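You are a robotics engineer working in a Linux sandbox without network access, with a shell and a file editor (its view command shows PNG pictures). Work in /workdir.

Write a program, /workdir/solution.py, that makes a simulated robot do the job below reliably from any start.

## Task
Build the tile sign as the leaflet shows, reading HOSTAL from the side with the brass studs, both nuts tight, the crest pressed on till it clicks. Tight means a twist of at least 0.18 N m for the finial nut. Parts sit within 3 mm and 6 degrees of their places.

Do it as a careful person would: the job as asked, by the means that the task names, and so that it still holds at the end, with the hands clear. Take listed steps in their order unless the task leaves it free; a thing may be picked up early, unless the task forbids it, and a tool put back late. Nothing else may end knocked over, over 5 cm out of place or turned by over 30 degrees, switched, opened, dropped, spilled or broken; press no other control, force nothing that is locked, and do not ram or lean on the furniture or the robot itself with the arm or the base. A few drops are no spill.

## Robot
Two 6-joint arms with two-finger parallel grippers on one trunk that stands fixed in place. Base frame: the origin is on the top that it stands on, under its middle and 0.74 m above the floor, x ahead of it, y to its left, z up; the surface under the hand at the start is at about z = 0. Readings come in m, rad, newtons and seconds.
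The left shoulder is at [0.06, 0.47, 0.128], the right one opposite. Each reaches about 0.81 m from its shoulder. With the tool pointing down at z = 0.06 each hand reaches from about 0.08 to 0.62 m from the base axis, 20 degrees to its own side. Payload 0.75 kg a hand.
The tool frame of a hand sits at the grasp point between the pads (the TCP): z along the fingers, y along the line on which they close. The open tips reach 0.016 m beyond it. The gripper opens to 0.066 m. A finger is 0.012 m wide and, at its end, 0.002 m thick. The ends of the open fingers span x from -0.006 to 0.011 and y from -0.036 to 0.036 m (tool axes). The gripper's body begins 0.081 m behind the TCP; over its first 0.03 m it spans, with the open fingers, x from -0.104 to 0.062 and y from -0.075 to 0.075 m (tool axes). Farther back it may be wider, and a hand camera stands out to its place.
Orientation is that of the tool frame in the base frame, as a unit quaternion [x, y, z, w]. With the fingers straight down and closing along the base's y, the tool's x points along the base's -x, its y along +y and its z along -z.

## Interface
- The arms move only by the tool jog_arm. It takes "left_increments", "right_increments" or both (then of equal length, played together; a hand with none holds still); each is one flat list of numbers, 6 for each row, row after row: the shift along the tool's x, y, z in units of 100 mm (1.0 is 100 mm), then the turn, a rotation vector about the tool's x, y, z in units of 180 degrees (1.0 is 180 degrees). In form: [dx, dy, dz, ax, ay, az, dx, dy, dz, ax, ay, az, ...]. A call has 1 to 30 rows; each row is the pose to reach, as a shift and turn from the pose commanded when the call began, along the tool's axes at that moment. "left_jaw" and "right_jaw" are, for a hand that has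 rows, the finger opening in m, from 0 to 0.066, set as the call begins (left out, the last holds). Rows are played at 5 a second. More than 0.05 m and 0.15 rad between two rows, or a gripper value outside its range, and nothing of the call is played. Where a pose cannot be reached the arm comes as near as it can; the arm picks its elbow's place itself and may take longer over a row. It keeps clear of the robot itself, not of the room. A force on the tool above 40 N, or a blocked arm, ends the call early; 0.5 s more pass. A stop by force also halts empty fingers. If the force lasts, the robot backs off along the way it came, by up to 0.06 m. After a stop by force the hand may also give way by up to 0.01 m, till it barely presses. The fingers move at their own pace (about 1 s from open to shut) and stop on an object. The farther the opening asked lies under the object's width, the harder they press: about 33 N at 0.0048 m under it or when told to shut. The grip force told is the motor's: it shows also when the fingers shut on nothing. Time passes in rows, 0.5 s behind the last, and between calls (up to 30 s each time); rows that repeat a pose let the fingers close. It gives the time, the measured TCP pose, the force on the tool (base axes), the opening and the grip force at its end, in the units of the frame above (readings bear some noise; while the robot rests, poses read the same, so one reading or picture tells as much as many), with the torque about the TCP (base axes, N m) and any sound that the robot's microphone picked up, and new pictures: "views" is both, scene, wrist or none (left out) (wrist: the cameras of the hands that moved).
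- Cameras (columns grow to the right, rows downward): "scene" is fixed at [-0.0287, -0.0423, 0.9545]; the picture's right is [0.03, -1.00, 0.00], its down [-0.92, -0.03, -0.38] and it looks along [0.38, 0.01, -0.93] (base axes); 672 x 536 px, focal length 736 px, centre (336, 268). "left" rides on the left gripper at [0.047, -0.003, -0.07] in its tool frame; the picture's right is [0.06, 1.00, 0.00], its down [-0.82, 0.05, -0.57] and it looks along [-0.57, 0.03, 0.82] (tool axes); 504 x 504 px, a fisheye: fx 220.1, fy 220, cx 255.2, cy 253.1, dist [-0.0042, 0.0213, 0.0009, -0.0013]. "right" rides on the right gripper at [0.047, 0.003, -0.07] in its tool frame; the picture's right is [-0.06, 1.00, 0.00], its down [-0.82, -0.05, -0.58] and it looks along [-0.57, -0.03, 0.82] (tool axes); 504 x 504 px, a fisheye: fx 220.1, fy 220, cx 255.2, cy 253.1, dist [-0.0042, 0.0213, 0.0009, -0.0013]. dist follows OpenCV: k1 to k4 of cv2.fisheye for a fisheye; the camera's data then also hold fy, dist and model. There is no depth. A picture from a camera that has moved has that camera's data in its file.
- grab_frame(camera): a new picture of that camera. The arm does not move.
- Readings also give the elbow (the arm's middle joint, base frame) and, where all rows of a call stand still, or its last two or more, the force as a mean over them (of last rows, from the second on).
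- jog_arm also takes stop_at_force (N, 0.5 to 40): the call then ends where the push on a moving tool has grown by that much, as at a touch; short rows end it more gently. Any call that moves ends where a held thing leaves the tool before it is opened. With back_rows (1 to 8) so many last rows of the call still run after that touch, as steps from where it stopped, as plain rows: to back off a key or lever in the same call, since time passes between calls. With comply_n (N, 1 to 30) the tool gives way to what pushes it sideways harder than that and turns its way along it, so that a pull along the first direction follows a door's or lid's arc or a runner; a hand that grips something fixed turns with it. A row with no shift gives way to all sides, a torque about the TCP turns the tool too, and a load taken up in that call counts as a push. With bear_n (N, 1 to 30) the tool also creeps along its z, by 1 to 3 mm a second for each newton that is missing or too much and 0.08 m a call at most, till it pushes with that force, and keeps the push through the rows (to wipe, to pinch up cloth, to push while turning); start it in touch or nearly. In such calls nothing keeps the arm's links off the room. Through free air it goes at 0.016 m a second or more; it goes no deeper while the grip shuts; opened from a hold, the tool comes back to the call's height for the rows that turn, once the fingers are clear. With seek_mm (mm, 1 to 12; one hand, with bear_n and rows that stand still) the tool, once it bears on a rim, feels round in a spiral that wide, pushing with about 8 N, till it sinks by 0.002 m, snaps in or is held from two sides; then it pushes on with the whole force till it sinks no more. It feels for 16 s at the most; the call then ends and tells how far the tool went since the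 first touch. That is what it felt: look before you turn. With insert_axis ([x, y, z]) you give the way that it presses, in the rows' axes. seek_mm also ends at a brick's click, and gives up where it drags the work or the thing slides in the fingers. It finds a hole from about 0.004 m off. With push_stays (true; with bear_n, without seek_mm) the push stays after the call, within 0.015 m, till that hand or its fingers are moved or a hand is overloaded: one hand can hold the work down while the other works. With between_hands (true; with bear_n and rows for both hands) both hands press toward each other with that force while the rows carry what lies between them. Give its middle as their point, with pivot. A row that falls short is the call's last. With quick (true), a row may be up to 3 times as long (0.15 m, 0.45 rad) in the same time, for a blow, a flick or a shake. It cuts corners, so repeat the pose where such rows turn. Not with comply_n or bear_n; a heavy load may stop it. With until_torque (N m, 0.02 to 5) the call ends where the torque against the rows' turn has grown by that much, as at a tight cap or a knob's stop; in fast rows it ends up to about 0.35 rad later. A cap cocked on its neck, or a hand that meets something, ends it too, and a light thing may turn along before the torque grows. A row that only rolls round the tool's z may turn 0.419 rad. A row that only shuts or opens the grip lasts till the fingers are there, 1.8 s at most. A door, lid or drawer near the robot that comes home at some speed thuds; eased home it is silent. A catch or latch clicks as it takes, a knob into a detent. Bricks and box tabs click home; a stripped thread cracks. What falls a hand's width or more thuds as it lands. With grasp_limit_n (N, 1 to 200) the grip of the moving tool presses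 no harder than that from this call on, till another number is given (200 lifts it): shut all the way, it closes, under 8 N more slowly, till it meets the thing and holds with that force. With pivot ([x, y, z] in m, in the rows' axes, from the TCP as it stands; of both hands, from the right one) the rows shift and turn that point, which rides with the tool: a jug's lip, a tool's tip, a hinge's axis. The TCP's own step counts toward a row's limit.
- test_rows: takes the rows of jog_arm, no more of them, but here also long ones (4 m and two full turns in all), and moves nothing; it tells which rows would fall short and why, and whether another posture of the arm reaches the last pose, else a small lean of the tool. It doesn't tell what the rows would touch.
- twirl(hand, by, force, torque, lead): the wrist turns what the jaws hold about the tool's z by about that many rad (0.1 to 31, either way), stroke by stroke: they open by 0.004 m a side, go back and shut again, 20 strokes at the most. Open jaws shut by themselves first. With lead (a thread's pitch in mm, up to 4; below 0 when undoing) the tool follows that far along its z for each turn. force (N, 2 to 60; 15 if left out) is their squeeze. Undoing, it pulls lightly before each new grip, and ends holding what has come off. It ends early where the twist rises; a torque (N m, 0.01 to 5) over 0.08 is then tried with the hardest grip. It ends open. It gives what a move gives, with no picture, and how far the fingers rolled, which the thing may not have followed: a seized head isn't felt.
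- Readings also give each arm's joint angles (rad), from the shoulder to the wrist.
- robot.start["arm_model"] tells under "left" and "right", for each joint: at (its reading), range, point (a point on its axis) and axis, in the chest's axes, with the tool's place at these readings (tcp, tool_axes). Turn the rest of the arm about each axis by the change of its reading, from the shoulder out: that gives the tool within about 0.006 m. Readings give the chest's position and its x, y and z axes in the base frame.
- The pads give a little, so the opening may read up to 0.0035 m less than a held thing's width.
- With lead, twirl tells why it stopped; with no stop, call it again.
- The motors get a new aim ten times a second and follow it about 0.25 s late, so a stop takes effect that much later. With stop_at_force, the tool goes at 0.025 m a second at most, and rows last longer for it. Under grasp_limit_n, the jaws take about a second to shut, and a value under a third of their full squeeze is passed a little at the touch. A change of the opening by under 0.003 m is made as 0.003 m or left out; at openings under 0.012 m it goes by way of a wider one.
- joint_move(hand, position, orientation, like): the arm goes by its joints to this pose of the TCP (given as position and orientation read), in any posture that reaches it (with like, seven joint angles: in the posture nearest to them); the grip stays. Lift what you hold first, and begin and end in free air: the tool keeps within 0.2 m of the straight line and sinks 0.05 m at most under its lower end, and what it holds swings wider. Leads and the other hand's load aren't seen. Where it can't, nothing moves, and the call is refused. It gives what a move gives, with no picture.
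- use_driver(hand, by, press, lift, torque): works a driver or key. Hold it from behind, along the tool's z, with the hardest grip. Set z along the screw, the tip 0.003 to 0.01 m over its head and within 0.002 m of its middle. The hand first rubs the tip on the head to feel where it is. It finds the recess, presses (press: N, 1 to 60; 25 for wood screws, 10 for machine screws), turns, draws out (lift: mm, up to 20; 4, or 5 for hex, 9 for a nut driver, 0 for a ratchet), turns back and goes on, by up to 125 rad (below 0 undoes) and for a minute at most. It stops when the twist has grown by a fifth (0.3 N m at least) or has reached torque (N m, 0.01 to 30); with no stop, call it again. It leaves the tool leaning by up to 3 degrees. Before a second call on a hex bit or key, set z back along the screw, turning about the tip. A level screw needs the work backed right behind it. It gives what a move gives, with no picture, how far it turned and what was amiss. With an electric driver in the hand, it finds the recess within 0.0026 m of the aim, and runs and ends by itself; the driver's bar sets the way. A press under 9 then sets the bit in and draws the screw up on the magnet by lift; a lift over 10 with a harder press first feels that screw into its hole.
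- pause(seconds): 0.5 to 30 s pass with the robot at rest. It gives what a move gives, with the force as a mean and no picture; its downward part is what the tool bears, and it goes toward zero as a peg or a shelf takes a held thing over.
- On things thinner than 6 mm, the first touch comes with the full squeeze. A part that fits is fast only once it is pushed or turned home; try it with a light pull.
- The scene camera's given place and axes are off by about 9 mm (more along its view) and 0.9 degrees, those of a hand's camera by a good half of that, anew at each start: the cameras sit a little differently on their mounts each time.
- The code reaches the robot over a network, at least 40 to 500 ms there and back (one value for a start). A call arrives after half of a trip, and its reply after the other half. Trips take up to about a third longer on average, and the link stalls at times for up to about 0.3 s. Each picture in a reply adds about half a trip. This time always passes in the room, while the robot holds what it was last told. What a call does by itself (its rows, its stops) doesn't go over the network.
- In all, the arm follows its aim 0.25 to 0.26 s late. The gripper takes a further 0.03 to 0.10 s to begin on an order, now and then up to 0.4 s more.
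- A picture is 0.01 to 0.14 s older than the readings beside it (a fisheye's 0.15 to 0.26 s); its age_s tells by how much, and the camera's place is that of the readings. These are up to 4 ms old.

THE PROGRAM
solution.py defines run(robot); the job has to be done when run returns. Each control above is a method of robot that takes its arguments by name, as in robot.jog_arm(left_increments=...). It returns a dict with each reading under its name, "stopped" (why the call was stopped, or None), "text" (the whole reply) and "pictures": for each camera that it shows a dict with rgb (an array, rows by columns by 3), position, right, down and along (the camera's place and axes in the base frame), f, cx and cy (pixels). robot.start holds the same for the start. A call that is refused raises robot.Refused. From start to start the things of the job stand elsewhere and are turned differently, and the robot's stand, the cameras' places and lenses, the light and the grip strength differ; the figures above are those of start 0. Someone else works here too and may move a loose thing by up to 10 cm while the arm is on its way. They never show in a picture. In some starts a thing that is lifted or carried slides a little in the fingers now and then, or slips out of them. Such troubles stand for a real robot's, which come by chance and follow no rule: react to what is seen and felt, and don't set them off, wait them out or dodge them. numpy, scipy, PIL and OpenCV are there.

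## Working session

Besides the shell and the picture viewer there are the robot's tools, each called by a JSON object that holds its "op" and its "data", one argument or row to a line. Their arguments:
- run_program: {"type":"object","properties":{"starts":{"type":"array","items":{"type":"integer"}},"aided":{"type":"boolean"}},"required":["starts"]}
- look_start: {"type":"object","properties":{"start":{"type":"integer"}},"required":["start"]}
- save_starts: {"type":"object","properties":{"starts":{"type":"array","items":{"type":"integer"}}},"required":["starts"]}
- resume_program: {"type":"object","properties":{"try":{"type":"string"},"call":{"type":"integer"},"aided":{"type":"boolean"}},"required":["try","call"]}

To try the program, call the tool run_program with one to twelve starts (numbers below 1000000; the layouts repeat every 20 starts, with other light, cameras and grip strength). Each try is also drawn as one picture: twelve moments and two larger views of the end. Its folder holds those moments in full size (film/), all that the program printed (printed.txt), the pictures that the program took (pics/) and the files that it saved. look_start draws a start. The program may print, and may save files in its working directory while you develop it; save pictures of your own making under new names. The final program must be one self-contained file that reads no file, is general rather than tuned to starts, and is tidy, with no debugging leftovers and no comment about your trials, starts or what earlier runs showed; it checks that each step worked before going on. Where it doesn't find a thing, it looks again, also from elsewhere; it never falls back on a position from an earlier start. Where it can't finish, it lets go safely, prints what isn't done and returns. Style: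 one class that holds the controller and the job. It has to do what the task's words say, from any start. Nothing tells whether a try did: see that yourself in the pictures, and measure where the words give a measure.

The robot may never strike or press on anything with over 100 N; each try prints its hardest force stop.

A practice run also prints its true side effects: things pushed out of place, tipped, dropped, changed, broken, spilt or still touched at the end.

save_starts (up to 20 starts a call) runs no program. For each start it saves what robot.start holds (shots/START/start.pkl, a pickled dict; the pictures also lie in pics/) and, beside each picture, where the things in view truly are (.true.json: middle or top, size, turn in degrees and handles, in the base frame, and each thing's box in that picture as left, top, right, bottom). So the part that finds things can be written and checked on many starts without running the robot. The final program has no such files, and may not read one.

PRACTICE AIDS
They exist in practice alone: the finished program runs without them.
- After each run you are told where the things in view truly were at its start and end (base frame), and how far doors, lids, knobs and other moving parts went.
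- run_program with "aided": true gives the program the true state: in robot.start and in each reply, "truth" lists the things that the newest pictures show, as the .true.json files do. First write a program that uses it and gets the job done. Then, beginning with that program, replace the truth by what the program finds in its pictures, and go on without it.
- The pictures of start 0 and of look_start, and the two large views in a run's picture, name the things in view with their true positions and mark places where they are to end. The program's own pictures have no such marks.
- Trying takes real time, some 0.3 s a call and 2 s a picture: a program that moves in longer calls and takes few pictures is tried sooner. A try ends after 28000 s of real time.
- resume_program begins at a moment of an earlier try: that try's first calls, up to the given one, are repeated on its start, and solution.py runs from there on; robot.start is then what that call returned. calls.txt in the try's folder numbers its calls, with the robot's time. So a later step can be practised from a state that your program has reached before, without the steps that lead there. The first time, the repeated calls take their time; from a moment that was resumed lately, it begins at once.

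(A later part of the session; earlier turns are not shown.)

```bash
cd /workdir; cat src/c_grasps.py src/d_see.py
```

```text
# ------------------------------------------------------------------------------------ grasps

def pinches(point, along, across, width, depth, cost, final, aside=3):
    """Two grasps of a point `depth` short of the fingertips, with the camera on either side.

    A final grasp is one with which the part can be fitted to the sign.
    """
    return [Record(pose=tool_pose(np.multiply(point, MM), along, flip * across) @ pose(
        np.array([-aside, 0, depth - 16]) * MM), width=width * MM, cost=cost, final=final) for flip in (1, -1)]


def slanted(axis, degrees):
    """Straight down, turned about an axis."""
    return apply(turn(axis, degrees * DEG), -Z)


def tile_grasps():
    grasps = []
    pads = ((0, 63), (11, 63), (-11, 63), (12, 45), (-12, 45), (12, 25), (-12, 25), (0, 12))
    for (y, z), tilt in itertools.product(pads, range(-180, 180, 15)):
        inward = slanted(X, tilt) @ unit(np.array([0, -y, 37.5 - z]))
        if inward > 0.4:
            grasps += pinches((0, y, z), slanted(X, tilt), X, 8, 10, 0.5 * (1 - inward) + abs(y) / 100, z > 60)
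    for z, tilt in itertools.product((18, 37, 57), (-120, -90, -60, 60, 90, 120)):
        grasps += pinches((0, 0, z), slanted(Y, tilt), Y, 49.8, 2, 0.5, False)
    return grasps


def bar_grasps():
    return [grasp for y, tilt in itertools.product((0, -20, 20), (0, -15, 15, -30, 30))
            for grasp in pinches((0, y, 3), slanted(X, tilt), X, 20, 7, abs(y) / 20 + abs(tilt) / 30, True)]


def nut_grasps():
    grasps = []
    for spin, tilt in itertools.product(turn(Z, np.arange(12) * 30 * DEG), (0, 30, 45, 60, 90, 116, 135)):
        grasps += pinches((0, 0, 7), apply(spin, slanted(Y, tilt)), apply(spin, Y), 26,
                          np.interp(tilt, (0, 45, 90), (3.5, 2.5, 6)), 0, tilt == 0, aside=3 * (tilt > 0))
    return grasps


def crest_grasps():
    grasps = []
    for tilt, spin in itertools.product(range(-135, 136, 15), (0, -30, 30, -60, 60)):
        about = turn(X, spin * DEG)
        grasps += pinches((0, 0, 0), apply(about, slanted(Y, tilt)), apply(about, Y), 55, 3.5,
                          abs(spin) / 60, spin == 0 and abs(tilt) <= 60)
    for spin in (0, -30, 30):
        grasps += pinches(-14 * slanted(X, spin), slanted(X, spin), X, 13, 9, abs(spin) / 60, True)
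    return grasps


class SignBuilder:
    """The controller and the job.

    A step that goes wrong raises RuntimeError; the part is then looked for and tried anew.
    """

    def __init__(self, robot):
        self.robot = robot
        self.random = np.random.default_rng(0)
        self.doubt = np.zeros((0, 0))   # covariance of all that the filter estimates
        self.arms = [self.new_arm(name) for name in ('left', 'right')]
        self.robot_body = robot_shape([arm.shoulder for arm in self.arms])
        self.spare_slots = self.new_slots([0] * 7)
        self.views = []
        self.sounds = []
        self.things = []
        upright, either_way = [pose()], turn(Z, np.array([0, np.pi]))
        lying = [turn(axis, angle * DEG) for axis in (Y, X) for angle in (90, -90)]
        self.board = self.new_thing('board', board_shape(), 'board', upright)
        self.leaflet = self.new_thing('leaflet', leaflet_shape(), 'paper', upright)
        self.stand = self.new_thing('stand', stand_shape(), 'sheen', upright)
        self.bar = self.new_thing('bar', bar_shape(), 'sheen', upright, bar_grasps(),
                                  pose(END_TOP * MM * Z) @ either_way)
        self.tiles = [self.new_thing(letter, tile_shape(letter), letter, lying, tile_grasps(),
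                                     pose(np.array([[0, (2.5 - slot) * PITCH, RAIL_TOP]]) * MM), rise=0.09)
                      for slot, letter in enumerate(WORD)]
        self.crest = self.new_thing('crest', crest_shape(), 'cobalt', [turn(Y, 97 * DEG), turn(Y, 82 * DEG)],
                                    crest_grasps(), pose((END_TOP + BAR_THICK + STEM_END) * MM * Z) @ either_way)
        self.nuts = [self.new_thing(name, nut_shape(), 'brass', [pose(), turn(Y, 116 * DEG)], nut_grasps())
                     for name in ('first nut', 'second nut')]
        self.take_readings(robot.start)

    # ------------------------------------------------------------------------ what is believed

    def new_slots(self, spread):
        """Makes room in the filter for quantities with this uncertainty."""
        known = len(self.doubt)
        self.doubt = np.pad(self.doubt, (0, len(spread)))
        self.doubt[known:, known:] = np.diag(np.square(spread))
        return np.arange(known, len(self.doubt))

    def new_arm(self, name):
        start = self.robot.start
        model, picture = start['arm_model'][name], start['pictures'][name]
        mirror = model['axis'][0][2]
        arm = Record(name=name, parent=None, side=-mirror, signs=np.array([mirror, 1, 1, mirror, 1, mirror]),
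                     shoulder=np.add(start['chest position'], model['point'][1]),
                     slots=self.new_slots([0.03] * 6), offset=np.zeros(6), joints=None, opening=0,
                     aim=None, width=0, droop=np.zeros(6), heading=np.zeros(6), synced=False, holding=None)
        tool = read_pose(start, name)
        axes = Rotation.from_matrix(np.column_stack([picture[key] for key in ('right', 'down', 'along')]))
        lens = Record(focus=np.array([picture['f'], picture['fy']]), terms=picture['dist'],
                      centre=np.array([picture['cx'], picture['cy']]) - 0.5)
        arm.camera = Record(parent=arm, pose=inverse(tool) @ pose(picture['position'], axes.as_matrix()),
                            slots=self.new_slots([4 * MM] * 3 + [0.5 * DEG] * 3 + [0.3]),
                            lens=lens, gain=np.ones(3), bloom=0.4)
        return arm

    def new_thing(self, name, body, paint, rests, grasps=(), homes=None, rise=0.04):
        """Rests are the ways it may lie; homes are its right poses on the stand, entered from `rise` above."""
        thing = Record(name=name, shape=body, paint=paint, rests=rests, grasps=grasps, homes=homes, rise=rise,
                       parent=None, pose=None, slots=self.new_slots([0] * 6), samples=0, support=0.0, doubted=0,
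                       brought=False, fitted=False)
        self.things.append(thing)
        return thing

    def known(self):
        return [thing for thing in self.things
                if thing.pose is not None and (thing.parent is not self.stand or self.stand.pose is not None)]

    def frame(self, item):
        """The believed pose, in the base frame, of a tool, a camera or a thing."""
        if item is None:
            return pose()
        if hasattr(item, 'shoulder'):
            return links(item.shoulder, item.joints + item.offset)[-1]
        return self.frame(item.parent) @ item.pose

    def sensitivity(self, item):
        """The twist, about the base's origin, that each filter slot gives an item."""
        if item is None:
            return np.zeros((6, len(self.doubt)))
        twists = self.sensitivity(item.parent)
        if hasattr(item, 'shoulder'):
            for slot, (axis, _), frame in zip(item.slots, CHAIN, links(item.shoulder, item.joints + item.offset)):
                spin = frame[:3, :3] @ axis
                twists[:, slot] = np.r_[np.cross(frame[:3, 3], spin), spin]
        else:
            axes = self.frame(item.parent)[:3, :3]
            twists[:3, item.slots[:6]] = np.hstack([axes, np.cross(self.frame(item)[:3, 3], axes.T).T])
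            twists[3:, item.slots[3:6]] = axes
        return twists

    def put(self, thing, parent, frame, shift_mm, turn_deg):
        """Believes from now on that the thing rides on the parent, at about this base-frame pose."""
        thing.parent, thing.pose = parent, inverse(self.frame(parent)) @ frame
        self.doubt[thing.slots] = self.doubt[:, thing.slots] = 0
        self.unsettle(thing, shift_mm, turn_deg)

    def unsettle(self, thing, shift_mm, turn_deg):
        """Allows for a small move of the thing, along and about its parent's axes."""
        spread = np.r_[np.ones(3) * shift_mm * MM, np.ones(3) * turn_deg * DEG]
        self.doubt[thing.slots, thing.slots] += spread ** 2

    def loosen(self, thing, shift_mm):
        """Allows for a resting thing's slide by that much, and for a matching turn."""
        size = np.linalg.norm(np.ptp(thing.shape.corners, axis=0)) / 3
        self.unsettle(thing, shift_mm * np.array([1, 1, 0.3]), shift_mm * MM / size / DEG * np.array([0.3, 0.3, 1]))

    def take_readings(self, reply):
        for arm in self.arms:
            joints = joints_for(arm.shoulder, read_pose(reply, arm.name))
            if arm.joints is not None:
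                travel = np.abs(joints - arm.joints).sum()
                self.doubt[arm.slots, arm.slots] += 0.003 ** 2 * travel + min(travel, 0.0007) ** 2
            arm.joints, arm.opening = joints, reply[arm.name + '_opening']
        self.sounds.append(reply.get('heard') or '')
        return reply

    def other(self, arm):
        return self.arms[arm is self.arms[0]]

    def floor(self, points):
        """The height of the board or the table under points."""
        if self.board.pose is None:
            return np.zeros(points.shape[:-1])
        local = apply(inverse(self.board.pose), points)
        on_board = (np.abs(local[..., :2]) < self.board.shape.corners[:, :2].max(0)).all(-1)
        return (points - local)[..., 2] + BOARD_TOP * on_board

    def arm_parts(self, arm):
        """The hand, forearm and upper arm as (shape, pose) pairs."""
        frames = links(arm.shoulder, arm.joints + arm.offset)
        return [(hand_shape(round(arm.opening / MM)), frames[-1]), (LIMB, frames[3]), (LIMB, frames[2])]

    def scene(self, view, without=None):
        """All that a view may show, as (shape, pose) pairs."""
        return [(thing.shape, self.frame(thing)) for thing in self.known() if thing is not without] + view.robot

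    # --------------------------------------------------------------------------------- seeing

    def look(self, arm):
        """Takes a picture with a hand's camera and corrects all beliefs by it."""
        picture, camera = self.robot.grab_frame(camera=arm.name)['pictures'][arm.name], arm.camera
        view = Record(arm=arm, camera=camera, image=picture['rgb'].astype(np.float32), misfit=None)
        if arm.holding is None and arm.opening > 0.05:
            view.free = np.ones(view.image.shape[:2], np.float32)
            self.refine(view, lambda: self.finger_edges(arm))
        view.robot = [(self.robot_body, pose())] + self.arm_parts(arm)[:1] + self.arm_parts(self.other(arm))
        _, paint, colour = self.render(view)
        view.free = self.open_area(view, paint)
        board = (paint == PAINT['board']) & (view.free[1::3, 1::3] > 0)
        if board.sum() > 300:
            camera.gain = np.median(colour[board] / (view.image[1::3, 1::3][board] + 1), axis=0)
        view.image *= camera.gain.astype(np.float32)
        anchor = None
        if self.board.pose is not None:
            for thing in self.known():
                self.unsettle(thing, 0.05, 0.02)
            self.judge(self.refine(view, lambda: self.thing_edges(view, self.known())))
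            anchor = self.board
        view.camera = Record(parent=anchor, pose=inverse(self.frame(anchor)) @ self.frame(camera),
                             slots=self.spare_slots, lens=camera.lens, bloom=camera.bloom)
        self.views = self.views[-11:] + [view]
        for thing in self.known():
            if thing is self.stand or hasattr(thing.parent, 'shoulder'):
                self.track(thing, view)
        return view

    def track(self, thing, view):
        """Fits a thing more widely where its edges no longer show as expected: it may have slid."""
        for spread in (3, 6, 12):
            if thing.samples < 25 or thing.support > 0.7:
                break
            wanted, doubt = max(thing.support + 0.15, 0.6), self.doubt.copy()
            beliefs = [(item, dict(vars(item))) for item in (*self.things, *self.arms, *(a.camera for a in self.arms))]
            if thing.parent is self.board:
                self.loosen(thing, spread)
            else:
                self.unsettle(thing, spread * np.array([1, 0.1, 1]), spread * np.array([0.1, 1.5, 0.1]))
            self.judge(self.fit_alone(thing, view))
            if thing.support < wanted or thing.samples < 25:
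                self.doubt = doubt
                for item, belief in beliefs:
                    vars(item).update(belief)

    def expect(self, thing, share):
        """Gives up a thing's place if less than a share of its edges showed in the last picture.

        Glare may hide edges too, so less is asked of a thing that has been looked for anew.
        """
        if thing.samples >= 25 and thing.support < share / (1 + thing.doubted):
            thing.doubted += 1
            thing.pose = None
            raise RuntimeError(f'the {thing.name} is not where it was seen')

    def render(self, view, without=None):
        """What every third pixel should show: depth, paint and colour."""
        rows, columns = np.indices(view.image.shape[:2])[:, 1::3, 1::3]
        lines = sight_lines(view.camera.lens, np.column_stack([columns.ravel(), rows.ravel()]))
        eye = self.frame(view.camera)
        layers = cast(self.scene(view, without), eye[:3, 3], lines @ eye[:3, :3].T)
        return [layer.reshape(rows.shape + layer.shape[1:]) for layer in layers]

    @staticmethod
    def open_area(view, paint):
        """The pixels within the lens's circle that do not show the robot."""
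        height, width = view.image.shape[:2]
        free = cv2.erode((paint != PAINT['unknown']).astype(np.float32), np.ones((3, 3)))
        rows, columns = np.indices((height, width))
        return cv2.resize(free, (width, height), interpolation=cv2.INTER_NEAREST) * (
            np.hypot(rows - height / 2, columns - width / 2) < 0.484 * width)

    def in_picture(self, camera, points, tangents):
        """Pixels of edge points, and the edges' normals there."""
        to_camera = inverse(self.frame(camera))
        pixels = project(camera.lens, apply(to_camera, points))
        along = unit(project(camera.lens, apply(to_camera, points + 1e-4 * tangents)) - pixels)
        return pixels, along[:, ::-1] * (-1, 1)

    def finger_edges(self, arm):
        """The open fingers' outline, which tells how the camera sits on the hand."""
        points, tangents = [], []
        for side, (start, end, shares) in itertools.product((-1, 1), FINGER_OUTLINE):
            start, end = (np.array([start, end]) * MM + Y * arm.opening / 2) * (1, side, 1)
            points.append(start + shares[:, None] * (end - start))
            tangents.append(np.tile(side * unit(end - start), (len(shares), 1)))
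        tool = self.frame(arm)
        points = apply(tool, np.vstack(points))
        pixels, normals = self.in_picture(arm.camera, points, np.vstack(tangents) @ tool[:3, :3].T)
< truncated lines 283-305 >
...ght_lines(view.camera.lens, beside.reshape(-1, 2)) @ camera[:3, :3].T)
        colour = colour.reshape(4, -1, 3)
        outer, step, other = np.linalg.norm(np.diff(colour, axis=0), axis=2)
        clean = (step > 22) & (outer + other < 0.5 * step) & (paint.reshape(4, -1) != PAINT['unknown']).all(0)
        behind, ahead = colour[1:3, clean]
        return Record(owners=things, owner=owner[kept[clean]], points=edges[kept[clean], 0], pixels=pixels[clean],
                      normals=normals[clean], steps=ahead - behind, hues=unit(ahead + behind),
                      glow=(behind - ahead).sum(1) / (behind + ahead).sum(1))

    def edge_slopes(self, camera, edges):
        """How each filter slot moves each edge sample along its normal, in pixels."""
        frame = self.frame(camera)
        local = apply(inverse(frame), edges.points)
        moved = project(camera.lens, local + 1e-6 * frame[:3, None, :3])
        pull = ((moved - edges.pixels) * edges.normals).sum(-1).T / 1e-6
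        wrench = np.hstack([pull, np.cross(edges.points, pull)])
        slopes = -wrench @ self.sensitivity(camera)
        for index, owner in enumerate(edges.owners):
            slopes[edges.owner == index] += wrench[edges.owner == index] @ self.sensitivity(owner)
        slopes[:, camera.slots[6]] = edges.glow
        return slopes

    def refine(self, view, expected_edges):
        """An iterated, robust Kalman update by the edges of one picture, searched ever more narrowly."""
        camera, total = view.camera, np.zeros(len(self.doubt))
        posterior = self.doubt
        for narrowing in 0.6 ** np.arange(9):
            edges = expected_edges()
            edges.fitting = edges.visible = np.zeros(len(edges.owner), bool)
            if len(edges.owner) < 8:
                break
            slopes = self.edge_slopes(camera, edges)
            spread = np.sqrt(np.maximum(((slopes @ self.doubt) * slopes).sum(1), 0))
            reach = np.maximum(np.minimum(3 * spread, 70) * narrowing, 2.5)
            offsets, found, edges.visible = search_edges(view.image, view.free, edges, reach)
            offsets = offsets - camera.bloom * edges.glow + slopes @ total
            trust = found * np.minimum(1, 50 / np.bincount(edges.owner)[edges.owner]) / (0.16 * reach) ** 2
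            estimate = total
            for width in (0.7, 0.5, 0.35, 0.25, 0.25):
                weights = trust / (1 + ((offsets - slopes @ estimate) / (width * reach)) ** 2) ** 2
                weighted = slopes.T * weights
                posterior = np.linalg.solve(np.eye(len(total)) + self.doubt @ weighted @ slopes, self.doubt)
                estimate = posterior @ weighted @ offsets
            edges.fitting = found & (np.abs(offsets - slopes @ estimate) < 0.9)
            step, total = estimate - total, estimate
            self.correct(step, camera)
            if reach.max() < 4 and np.abs(slopes @ step).max() < 0.7:
                break
        self.doubt = (posterior + posterior.T) / 2
        return edges

    def correct(self, step, camera):
        for arm in self.arms:
            arm.offset = arm.offset + step[arm.slots]
        cameras = {id(each): each for each in (camera, self.arms[0].camera, self.arms[1].camera)}.values()
        for each in cameras:
            each.bloom += step[each.slots[6]]
        for item in [*self.known(), *cameras]:
            item.pose = nudge(item.pose, step[item.slots[:6]])

    @staticmethod
    def judge(edges):
        """Notes for each thing how many edge samples should show, and what share of them does."""
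        for index, thing in enumerate(edges.owners):
            showing = (edges.fitting | edges.visible)[edges.owner == index]
            thing.samples, thing.support = len(showing), showing.sum() / max(len(showing), 1)

    # -------------------------------------------------------------------------------- finding

    def evidence(self, view, thing):
        """Per paint and pixel: how much better that paint explains it than the other things do."""
        if view.misfit is None:
            view.misfit = misfits(view.image)
        depth, paint, _ = self.render(view, without=thing)
        enlarge = functools.partial(cv2.resize, dsize=view.free.shape[::-1], interpolation=cv2.INTER_NEAREST)
        rivals = [PAINT[letter] for letter in WORD if thing.name in WORD and letter != thing.name]
        explained = view.misfit[rivals].min(0, initial=1).astype(np.float32) + 0.02
        for index in np.unique(paint):
            around = enlarge(cv2.dilate((paint == index).astype(np.uint8), np.ones((3, 3)))) > 0
            explained[around] = np.minimum(explained[around], view.misfit[index][around])
        usable = view.free * enlarge((paint != PAINT['room']).astype(np.uint8))
        gains = np.zeros(view.misfit.shape, np.float32)
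        for index in np.unique(thing.shape.skin[:, 7]).astype(int):
            misfit = view.misfit[index].astype(np.float32)
            gains[index] = usable * np.clip(2 * (explained - misfit) / (explained + misfit + 0.02), -0.5, 1)
        return Record(gains=gains, usable=usable, depth=enlarge(depth), view=view,
                      camera=self.frame(view.camera), lens=view.camera.lens)

    @staticmethod
    def merit(skin, frames, clues):
        """For each pose: the evidence summed over the skin in view, and the amount of that skin."""
        points, paints = apply(frames, skin[:, :3]), skin[:, 7].astype(int)
        normals = skin[:, 3:6] @ np.swapaxes(frames[:, :3, :3], 1, 2)
        total = seen = 0
        for clue in clues:
            lines = points - clue.camera[:3, 3]
            depth = np.sqrt(np.einsum('nkc,nkc->nk', lines, lines))
            pixels = project(clue.lens, lines @ clue.camera[:3, :3]).round().astype(int)
            column, row = np.moveaxis(pixels.clip(0, len(clue.usable) - 1), -1, 0)
            weight = np.maximum(-np.einsum('nkc,nkc->nk', lines, normals) / depth, 0) / np.maximum(depth, 0.15)
            weight *= clue.usable[row, column] * (clue.depth[row, column] > depth - 0.01)
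            total, seen = total + (weight * clue.gains[paints, row, column]).sum(1), seen + weight.sum(1)
        return total, seen

    def place_board(self):
        """Believes the board to lie where its outline takes in most of the board-coloured pixels."""
        self.board.pose, spots, gains = None, [], []
        for view in self.views:
            clue = self.evidence(view, self.board)
            rows, columns = 5 * np.argwhere(clue.usable[::5, ::5]).T
            lines = sight_lines(clue.lens, np.column_stack([columns, rows])) @ clue.camera[:3, :3].T
            spots.append(clue.camera[:3, 3] + lines * (BOARD_TOP - clue.camera[2, 3]) / lines[:, 2:])
            gains.append(clue.gains[PAINT['board'], rows, columns])
        spots, gains, half = np.vstack(spots), np.concatenate(gains), self.board.shape.corners[:, :2].max(0)
        best = pose(0.35 * X)
        for spread in np.geomspace(0.1, 0.005, 6):
            frames = np.r_[[best], nudge(best, self.random.normal(size=(150, 6)) * spread * (0.5, 1, 0, 0, 0, 0.7))]
            best = frames[np.argmax((np.abs(apply(inverse(frames), spots)[..., :2]) < half).all(-1) @ gains)]
        self.put(self.board, None, best, (30, 30, 0.3), (0.1, 0.1, 5))

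    def resting(self, thing, frames):
        """The poses lowered or raised onto the board or the table, the bar's onto its rests."""
        corners = apply(frames, thing.shape.corners[::1 + len(thing.shape.corners) // 250])
        lift = (self.floor(corners) - corners[..., 2]).max(1)
        if thing is self.bar:
            lift += 10 * MM * (np.abs(apply(inverse(self.board.pose), frames[:, :3, 3])[:, 0] + 0.105) < 0.025)
        return pose(np.outer(lift, Z)) @ frames

    def search(self, thing, rest, clues):
        """The pose, among those that rest in a given way, that the pictures' colours favour."""
        skin = thing.shape.skin
        skin = skin[(skin[:, 7] != PAINT['cream']) & (skin[:, 3:6] @ rest[2, :3] > -0.5)]
        skin = self.random.choice(skin, 250, p=skin[:, 6] / skin[:, 6].sum())
        paint = PAINT[thing.paint] if (skin[:, 7] == PAINT[thing.paint]).any() else PAINT['clay']
        sightings = [np.r_[-Z, 0.3 * X + Z, 1e-6]]
        for clue in clues:
            rows, columns = np.nonzero(cv2.blur(clue.gains[paint], (3, 3)) > 0.2)
            lines = sight_lines(clue.lens, np.column_stack([columns, rows])) @ clue.camera[:3, :3].T
            sightings.append(np.column_stack([lines, np.tile(clue.camera[:3, 3], (len(lines), 1)),
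                                              clue.gains[paint, rows, columns] ** 3 * (lines[:, 2] < -0.2)]))
        sightings = np.vstack(sightings)
        chances = np.maximum(sightings[:, 6], 0)
        lines, eyes = np.split(self.random.choice(sightings[:, :6], 800, p=chances / chances.sum()), 2, axis=1)
        swing = 0.3 if thing is self.leaflet else np.pi
        frames = self.resting(thing, pose(0.3 * X) @ turn(Z, self.random.uniform(-swing, swing, len(lines))) @ rest)
        spots = apply(frames, self.random.choice(skin[skin[:, 7] == paint, None, :3], len(lines)))[:, 0]
        frames[:, :3, 3] += eyes + lines * (spots[:, 2:] - eyes[:, 2:]) / lines[:, 2:] - spots
        frames = self.resting(thing, frames)
        size = np.linalg.norm(np.ptp(apply(rest, thing.shape.corners), axis=0)[:2]) / 3
        for spread in np.geomspace(0.005 + size / 5, MM, 9):
            best = frames[np.argsort(-self.merit(skin, frames, clues)[0])[:12]]
            steps = self.random.normal(size=(120, 6)) * spread * (1, 1, 0, 0, 0, 1 / size)
            frames = np.vstack([best, self.resting(thing, nudge(np.tile(best, (10, 1, 1)), steps))])
        return frames[np.argmax(self.merit(skin, frames, clues)[0])]

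    def colour_match(self, thing, frame, clues):
        """How well the pictures show the thing's telling colours at a pose, from -0.5 to 1."""
        skin = thing.shape.skin
        skin = skin[np.isin(skin[:, 7], (PAINT[thing.paint], PAINT['clay']))]
        total, seen = self.merit(skin, frame[None], clues)
        return total[0] / (seen[0] + 0.1 * len(skin))

    def fit_alone(self, thing, view):
        """Fits one thing's edges in a kept view."""
        kept = view.camera.pose
        self.doubt[self.spare_slots] = self.doubt[:, self.spare_slots] = 0
        self.doubt[self.spare_slots[:6], self.spare_slots[:6]] = np.repeat((0.7 * MM, 0.1 * DEG), 3) ** 2
        edges = self.refine(view, lambda: self.thing_edges(view, [thing]))
        view.camera.pose = kept
        return edges

    def try_pose(self, thing, frame, views):
        """Fits the thing's edges in kept views, from a pose on; gives the samples that fit, and all."""
        self.put(thing, self.board, frame, 0, 0)
        self.loosen(thing, 15 if thing is self.leaflet else 4)
        fitting = []
        for view in views * 2:
            self.loosen(thing, 3 if thing is self.leaflet else 0.8)
            fitting.append(self.fit_alone(thing, view).fitting)
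        fitting = np.concatenate(fitting[len(views):])
        return fitting.sum(), len(fitting)

    def proposals(self, thing, clues):
        """Groups of poses that the colours suggest: a part's home, a tile's likeliest holder, then anywhere.

        What a fruitless group covers in the pictures is left out of the next search.
        """
        if thing.brought and self.stand.pose is not None:
            yield self.frame(self.stand) @ pose(np.outer((0, 5 * MM), Z)) @ thing.homes[0]
        if thing.name in WORD:
            holders = [self.board.pose @ pose((x * MM, y * MM, BOARD_TOP)) @ turn(Z, yaw)
                       for x, y in HOLDERS for yaw in (0, np.pi)]
            yield [max(holders, key=lambda frame: self.colour_match(thing, frame, clues))]
        for _ in range(3):
            frames = []
            for rest in thing.rests:
                frame = self.search(thing, rest, clues)
                centre = pose(apply(frame, thing.shape.skin[:, :3].mean(0)))
                twins = 8 if thing.paint == 'brass' and rest[2, 2] < 0 else 2
                frames += list(centre @ turn(Z, np.arange(twins) * 2 * np.pi / twins) @ inverse(centre) @ frame)
            yield frames
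            clues = [self.without_patch(clue, apply(frames[0], thing.shape.points)) for clue in clues]

    @staticmethod
    def without_patch(clue, points):
        """The evidence with the neighbourhood of some points blanked."""
        kept = np.ones(clue.usable.shape, np.uint8)
        for pixel in project(clue.lens, apply(inverse(clue.camera), points)).round().astype(int):
            cv2.circle(kept, pixel.tolist(), 10, 0, -1)
        return Record(**{**vars(clue), 'gains': clue.gains * kept})

    def find(self, thing, views):
        """Searches pictures for a thing that stands or lies somewhere; tells whether it was found.

        Colours propose poses, and the one whose edges fit best is taken.
        """
        thing.parent, thing.pose, results = self.board, None, []
        clues = [self.evidence(view, thing) for view in views]
        for frames in self.proposals(thing, clues):
            for frame in frames:
                if self.colour_match(thing, frame, clues) > 0.05:
                    shown = [self.merit(thing.shape.skin, frame[None], [clue])[1][0] for clue in clues]
                    fitting, samples = self.try_pose(thing, frame, [views[k] for k in np.argsort(shown)[::-1][:4]])
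                    match = self.colour_match(thing, self.frame(thing), clues)
                    if match > 0.15 and fitting > 0.4 * samples + 12:
                        results.append(((fitting - 0.3 * samples) * match ** 0.5, self.frame(thing)))
                    self.note(thing.name, self.frame(thing)[:3, 3], self.frame(thing)[2, :3], fitting, samples, round(match, 2))
            thing.pose = None
            if results:
                frame = max(results, key=lambda result: result[0])[1]
                self.put(thing, self.stand if self.engaged(thing, frame) else self.board, frame, 0, 0)
                self.loosen(thing, 2)
                return True
        return False

    def nearest_home(self, part, frame):
        """The home, in the stand's frame, that is turned most like a pose."""
        turned = (inverse(self.frame(self.stand)) @ frame)[:3, :3]
        return max(part.homes, key=lambda home: (home[:3, :3] * turned).sum())

    def engaged(self, part, frame):
        """Whether a part in this pose sits in its home, or straight over it on its way in."""
        if not part.brought or self.stand.pose is None:
            return False
        home = self.frame(self.stand) @ self.nearest_home(part, frame)
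        apart = difference(frame, home)
        return np.linalg.norm(apart[:2]) < 4 * MM and -4 * MM < apart[2] < part.rise / 2 and (
            frame[:3, 2] @ home[:3, 2] > 0.98 and (part.paint == 'brass' or abs(apart[5]) < 0.2))

    def note(self, *words):
        pass
```

```bash
cd /workdir; cat src/e_move.py
```

```text
    # --------------------------------------------------------------------------------- moving

    def jog(self, arm, rows, **options):
        """Plays commanded postures in one call."""
        tools = links(arm.shoulder, np.vstack([arm.aim, rows]))[-1]
        steps = difference(inverse(tools[0]) @ tools[1:], pose()) / np.repeat((0.1, np.pi), 3)
        options[arm.name + '_increments'] = steps.ravel().tolist()
        reply = self.take_readings(self.robot.jog_arm(**options))
        arm.aim = rows[-1]
        if reply['stopped']:
            self.lose_aim(arm)
        if arm.holding and arm.opening < arm.grasp.width - 4.5 * MM:
            thing, arm.holding = arm.holding, None
            if thing.parent is arm:
                thing.pose = None
                raise RuntimeError(f'the {thing.name} slipped out of the fingers')
        return reply

    @staticmethod
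    def lose_aim(arm):
        """After a move that ended by itself, the command can only be guessed from the readings."""
        arm.aim, arm.heading, arm.synced = arm.joints - arm.droop, np.zeros(6), False

    def synchronise(self, arm):
        """Makes the robot's commanded pose known again, by an absolute move on the spot."""
        self.lose_aim(arm)
        tool = links(arm.shoulder, arm.aim)[-1]
        self.take_readings(self.robot.joint_move(
            hand=arm.name, position=tool[:3, 3].tolist(), like=np.insert(arm.signs * arm.aim, 2, 0).tolist(),
            orientation=Rotation.from_matrix(tool[:3, :3]).as_quat().tolist()))
        arm.synced = True

    def follow(self, arm, path, pace, touching=False):
        """Follows closely spaced postures, commanding each joint ahead by its friction and droop.

        The droop is learned anew from where the arm comes to rest, unless it may touch something.
        """
        commands, anchor = [arm.aim], path[0]
        for joints in path:
            moved = np.abs(joints - anchor) > 0.001
            arm.heading = np.where(moved, np.sign(joints - anchor), arm.heading)
            anchor = np.where(moved, joints, anchor)
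            commands.append(joints - arm.droop + FRICTION * arm.heading)
        rows = np.vstack([evenly(arm.shoulder, np.array(commands), pace)[1:], commands[-1]])
        for first in range(0, len(rows), 22):
            reply = self.jog(arm, rows[first:first + 22])
            if reply['stopped']:
                raise RuntimeError(f'the {arm.name} arm was stopped: {reply["stopped"]}')
        if not touching:
            droop = arm.joints - arm.aim + FRICTION * arm.heading
            if np.abs(droop).max() > 0.12:
                self.lose_aim(arm)
                raise RuntimeError(f'the {arm.name} arm fell short of its aim')
            arm.droop = droop
        return reply

    def postures(self, arm, tools):
        """The joint readings at which the tool truly stands at poses."""
        return joints_for(arm.shoulder, tools) - arm.offset

    def reach(self, arm, tool, pace=0.008, touching=False):
        """Moves the tool in a straight line."""
        start = self.frame(arm)
        path = self.postures(arm, nudge(start, np.linspace(0, 1, 25)[:, None] * difference(tool, start)))
        if np.abs(np.diff(path, axis=0)).max() > 0.1 or (np.abs(path - path.clip(LOWEST, HIGHEST)) > 0.12).any():
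            raise RuntimeError(f'a pose is out of the {arm.name} arm\'s reach')
        return self.follow(arm, path, pace, touching)

    def miss(self, arm, tool, points):
        """How far points that ride with the hand are from where a tool pose would put them."""
        return apply(self.frame(arm), points) - apply(tool, points)

    def creep(self, arm, tool, points, touching=False):
        """Sinks to a tool pose's height, taking up only a part of the points' other misses.

        Whole corrections would reverse the stiff joints and overshoot.
        """
        here, miss = self.frame(arm), self.miss(arm, tool, points)
        spokes = apply(here, points) - apply(here, points.mean(0))
        twist = np.cross(spokes, miss).sum(0) / ((spokes ** 2).sum() + 0.04 ** 2)
        sink = miss[:, 2].mean() if touching else miss[:, 2].min()
        return self.reach(arm, nudge(here, -np.r_[0.6 * miss[:, :2].mean(0), sink, 0.6 * twist]), 0.003, touching)

    def roll(self, arm, angle, **options):
        """Turns the last joint alone, to an angle."""
        count = int(abs(angle - arm.aim[5]) / 0.4) + 1
        return self.jog(arm, np.linspace(arm.aim, np.r_[arm.aim[:5], angle], count + 1)[1:], **options)

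    def set_jaws(self, arm, opening, newtons=200):
        jaw = {arm.name + '_jaw': float(np.clip(opening, 0, 0.066))}
        return self.jog(arm, np.array([arm.aim] * 2), grasp_limit_n=newtons, **jaw)

    def obstacles(self, arm=None, without=None):
        """Points on all that stands about and, for a given arm, on the other arm and its load."""
        parts = [(thing.shape, self.frame(thing)) for thing in self.known()
                 if thing is not without and (arm is None or thing is not arm.holding)]
        parts += [(self.robot_body, pose())] + (self.arm_parts(self.other(arm)) if arm else [])
        return np.vstack([apply(frame, body.points) for body, frame in parts])

    def clearance(self, arm, joints, opening, obstacles, load=None):
        """The least gap between an arm in a posture, with its load, and obstacles or the floor."""
        frames = links(arm.shoulder, joints + arm.offset)
        parts = [(hand_shape(opening and round(opening / MM)), frames[-1]), (LIMB, frames[3])]
        parts += [(load.shape, frames[-1] @ load.pose)] if load else []
        corners = np.vstack([apply(frame, body.corners) for body, frame in parts])
        return min((corners[:, 2] - self.floor(corners)).min(), *[gap(*part, obstacles) for part in parts])

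    def travel(self, arm, goal):
        """Moves through free air to a posture, over or round what is in the way."""
        if not arm.synced:
            self.synchronise(arm)
        room = functools.partial(self.clearance, arm, opening=arm.opening, obstacles=self.obstacles(arm),
                                 load=arm.holding)
        ends = np.array([arm.joints, goal])
        tight = np.array([room(joints) for joints in ends]) - 3 * MM
        lifts = np.array([(0, -1, 0, 0, np.cos(joints[3]), 0) for joints in ends])
        for attempt in range(120):
            height, stray = (0.12 * attempt, 0) if attempt < 5 else (self.random.uniform(0, 0.6), 0.1 + attempt / 250)
            vias = np.clip(ends + height * lifts + stray * self.random.normal(size=(2, 6)), LOWEST, HIGHEST)
            stops = [ends[0], *vias, ends[1]]
            path = np.vstack([np.linspace(start, end, 40) for start, end in zip(stops, stops[1:])])
            checked = evenly(arm.shoulder, path, 0.02)
            way = np.linspace((0, 1), (1, 0), len(checked)) * 0.02 * (len(checked) - 1)
            needed = np.minimum((tight + 0.2 * way).min(1), 0.025)
            if all(room(checked[k]) >= needed[k] for k in self.random.permutation(len(checked))):
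                return self.follow(arm, path, 0.02 if arm.holding else 0.035)
        raise RuntimeError(f'there is no free way for the {arm.name} arm')

    def hover(self, arm, x, y, z, tilt):
        """Takes the hand to a place on its own side, pointing down or tilted forward by some degrees."""
        goal = self.postures(arm, pose((x, arm.side * y, z)) @ turn(Y, np.pi - tilt * DEG))
        if np.abs(goal - arm.joints).max() > 0.08:
            self.travel(arm, goal)

    def park(self, arm):
        self.hover(arm, 0.22, 0.36, 0.25, 0)

    def watch(self, arm, point, keep_clear=np.zeros((0, 3)), nearest=0.15, along=np.zeros(3)):
        """Takes a hand to where its camera has a close and open view of a point, rather along some line."""
        count = 600
        toward = unit(self.random.normal(size=(count, 3)) * (1, 1, 0.4) - 0.9 * Z)
        ranges = self.random.uniform(nearest, 0.3, count)
        eyes = point - ranges[:, None] * toward
        tools = np.array([tool_pose(eye, line, self.random.normal(size=3)) for eye, line in zip(eyes, toward)])
        tools = tools @ pose(-arm.camera.pose[:3, 3])
        joints = self.postures(arm, tools)
        costs = strain(joints) + 12 * ranges + 0.1 * np.abs(joints - arm.joints).sum(1)
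        costs += 4 * (toward[:, 2] + 0.6) ** 2 - 3 * np.minimum(np.abs(toward @ along), 0.6)
        obstacles = np.vstack([self.obstacles(arm), keep_clear])
        scene = [(thing.shape, self.frame(thing)) for thing in self.known()] + self.arm_parts(self.other(arm))
        for k in np.argsort(costs)[:np.isfinite(costs).sum()]:
            sights = unit(point + 0.012 * np.r_[np.eye(3), -np.eye(3)] - eyes[k])
            if (cast(scene, eyes[k], sights)[0] > ranges[k] - 0.045).all() and (
                    self.clearance(arm, joints[k], arm.opening, obstacles) > 0.04):
                self.travel(arm, joints[k])
                return True
        return False

    # ------------------------------------------------------------------------------- planning

    def hindrance(self, arm, tool, width, rise, obstacles):
        """How cramped a hand is that comes to a grasp and goes straight up by `rise`; infinite if it cannot."""
        tools = np.r_[tool @ pose(np.outer((0, -0.02, -0.055), Z)), pose(np.outer((0.5, 1), rise * Z)) @ tool]
        joints = self.postures(arm, tools)
        room = np.minimum(joints - LOWEST, HIGHEST - joints).min()
        if room < -0.04 or np.ptp(joints, axis=0).max() > 1 or not all(
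                self.clearance(arm, each, min(width + 0.018, 0.066), obstacles) > 0 for each in joints):
            return np.inf
        body = min(self.clearance(arm, each, None, obstacles) for each in joints)
        return 5 * max(1 - room / 0.2, 0) ** 2 + 7 * max(1 - body / 0.013, 0) ** 2

    @staticmethod
    def share(giving, taking):
        """Whether two hands can hold a thing by these grasps without coming near each other."""
        first, second = (hand_shape(round(min(grasp.width + 0.018, 0.066) / MM)) for grasp in (giving, taking))
        points = apply(inverse(giving.pose) @ taking.pose, second.points)
        body = second.points[:, 2] < -0.06
        return gap(first, pose(), points[~body]) > 4 * MM and gap(first, pose(), points[body]) > 0.025

    def free_spots(self, thing, count):
        """Poses, turned at random, of places on the board with room for a thing."""
        obstacles = self.obstacles(without=thing)
        spots = apply(self.board.pose, self.random.uniform((-0.13, -0.36, 0), (0.12, 0.36, 0), (400, 3)))
        room = np.array([np.linalg.norm(obstacles[:, :2] - spot[:2], axis=1).min() for spot in spots])
        chosen = np.argsort(-np.minimum(room, 0.07), kind='stable')[:count]
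        return pose(spots[chosen]) @ turn(Z, self.random.uniform(-np.pi, np.pi, count))

    def stations(self, thing):
        """Poses at which a thing may change grasp: lying on the board, and held in the air."""
        lying = self.resting(thing, self.free_spots(thing, 70) @ thing.rests[0])
        spots = self.random.uniform((0.22, -0.1, 0.22), (0.34, 0.1, 0.32), (600, 3))
        held = pose(spots) @ turn(self.random.normal(size=spots.shape) * 1.3)
        return lying[:None if thing.paint in ('brass', 'cobalt') else 0], held[:0 if thing is self.bar else None]

    def plan(self, thing):
        """The cheapest chain of holds that takes a thing to one of its homes.

        A hold is an arm, a grasp and the thing's pose. Holds come in pairs: where a grasp
        is taken and where it is given up. They are checked only when the search gets to them.
        """
        obstacles, goals = self.obstacles(without=thing), self.frame(self.stand) @ thing.homes
        holder = next((arm for arm in self.arms if arm.holding is thing), None)
        grasps = list(thing.grasps)
        if holder:
            grasps.append(Record(**{**vars(holder.grasp), 'pose': inverse(thing.pose)}))
        lying, held = self.stations(thing)
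        frames = np.r_[[self.frame(thing)], goals, lying, held]
        kinds = np.repeat(['start', 'goal', 'board', 'air'], (1, len(goals), len(lying), len(held)))
        poses = np.array([grasp.pose for grasp in grasps])
        tools = frames[:, None] @ poses
        awkward = np.array([grasp.cost for grasp in grasps]) / 2 + (kinds != 'air')[:, None] * (
            (1 + tools[..., 2, 2]) + 0.3 * np.maximum(tools[..., 2, 0], 0))
        lowest = (tools[..., 2, :3] @ hand_shape(None).corners.T).min(-1) + tools[..., 2, 3]
        awkward[lowest < np.where(kinds == 'air', 0.16, 0)[:, None]] = np.inf
        awkward[tools[..., 2, 3] - 0.2 * tools[..., 2, 2] < 0.11] = np.inf
        awkward[np.ix_(kinds == 'goal', [not grasp.final for grasp in grasps])] = np.inf
        costs = [strain(self.postures(arm, tools)) + awkward for arm in self.arms]
        facing = poses[:, :3, 2] @ poses[:, :3, 2].T
        crowding = np.where(facing < 0.1, 4 + 3 * (1 + facing) ** 2, np.inf)

        @functools.lru_cache(maxsize=None)
        def cramped(side, grasp, station):
            return self.hindrance(self.arms[side], tools[station, grasp], grasps[grasp].width,
                                  dict(goal=thing.rise, air=0).get(kinds[station], 0.04), obstacles)

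        endings = {}
        for side, grasp in np.ndindex(2, len(grasps)):
            options = sorted((costs[side][k, grasp], k) for k in np.flatnonzero(kinds == 'goal'))
            endings[side, grasp] = min(((cost + cramped(side, grasp, k), k) for cost, k in options[:2]
                                        if cost < np.inf), default=(np.inf, 0))
        queue, visited = [], set()

        def consider(cost, holds, checked=False):
            if cost < np.inf:
                rest = 0 if kinds[holds[-1][2]] == 'goal' else min(endings[holds[-1][:2]][0], 5)
                heapq.heappush(queue, (cost + rest, cost, holds, checked))

        for side, grasp in [(self.arms.index(holder), len(grasps) - 1)] if holder else endings:
            consider(0 if holder else costs[side][0, grasp], [(side, grasp, 0)], holder is not None)
        while queue:
            _, cost, holds, checked = heapq.heappop(queue)
            side, grasp, station = holds[-1]
            if kinds[station] == 'goal':
                return [Record(arm=self.arms[side], grasp=grasps[grasp], frame=frames[station], kind=kinds[station])
                        for side, grasp, station in holds]
            if (side, grasp) in visited:
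                continue
            if not checked:
                if kinds[station] != 'air' or self.share(grasps[holds[-2][1]], grasps[grasp]):
                    consider(cost + sum(cramped(*hold) for hold in holds[-2:]), holds, True)
                continue
            visited.add((side, grasp))
            ending, goal = endings[side, grasp]
            consider(cost + ending, holds + [(side, grasp, goal)])
            for taker in (0, 1):
                changing = np.select([kinds[:, None] == 'board', (kinds[:, None] == 'air') & (taker != side)],
                                     [3, crowding[grasp]], np.inf)
                totals = costs[side][:, grasp, None] + costs[taker] + changing
                for taken in np.flatnonzero(totals.min(0)[:len(thing.grasps)] < np.inf):
                    for station in np.argsort(totals[:, taken])[:4]:
                        consider(cost + totals[station, taken], holds + [(side, grasp, station), (taker, taken, station)])
        raise RuntimeError(f'no chain of grasps takes the {thing.name} to its place')
```

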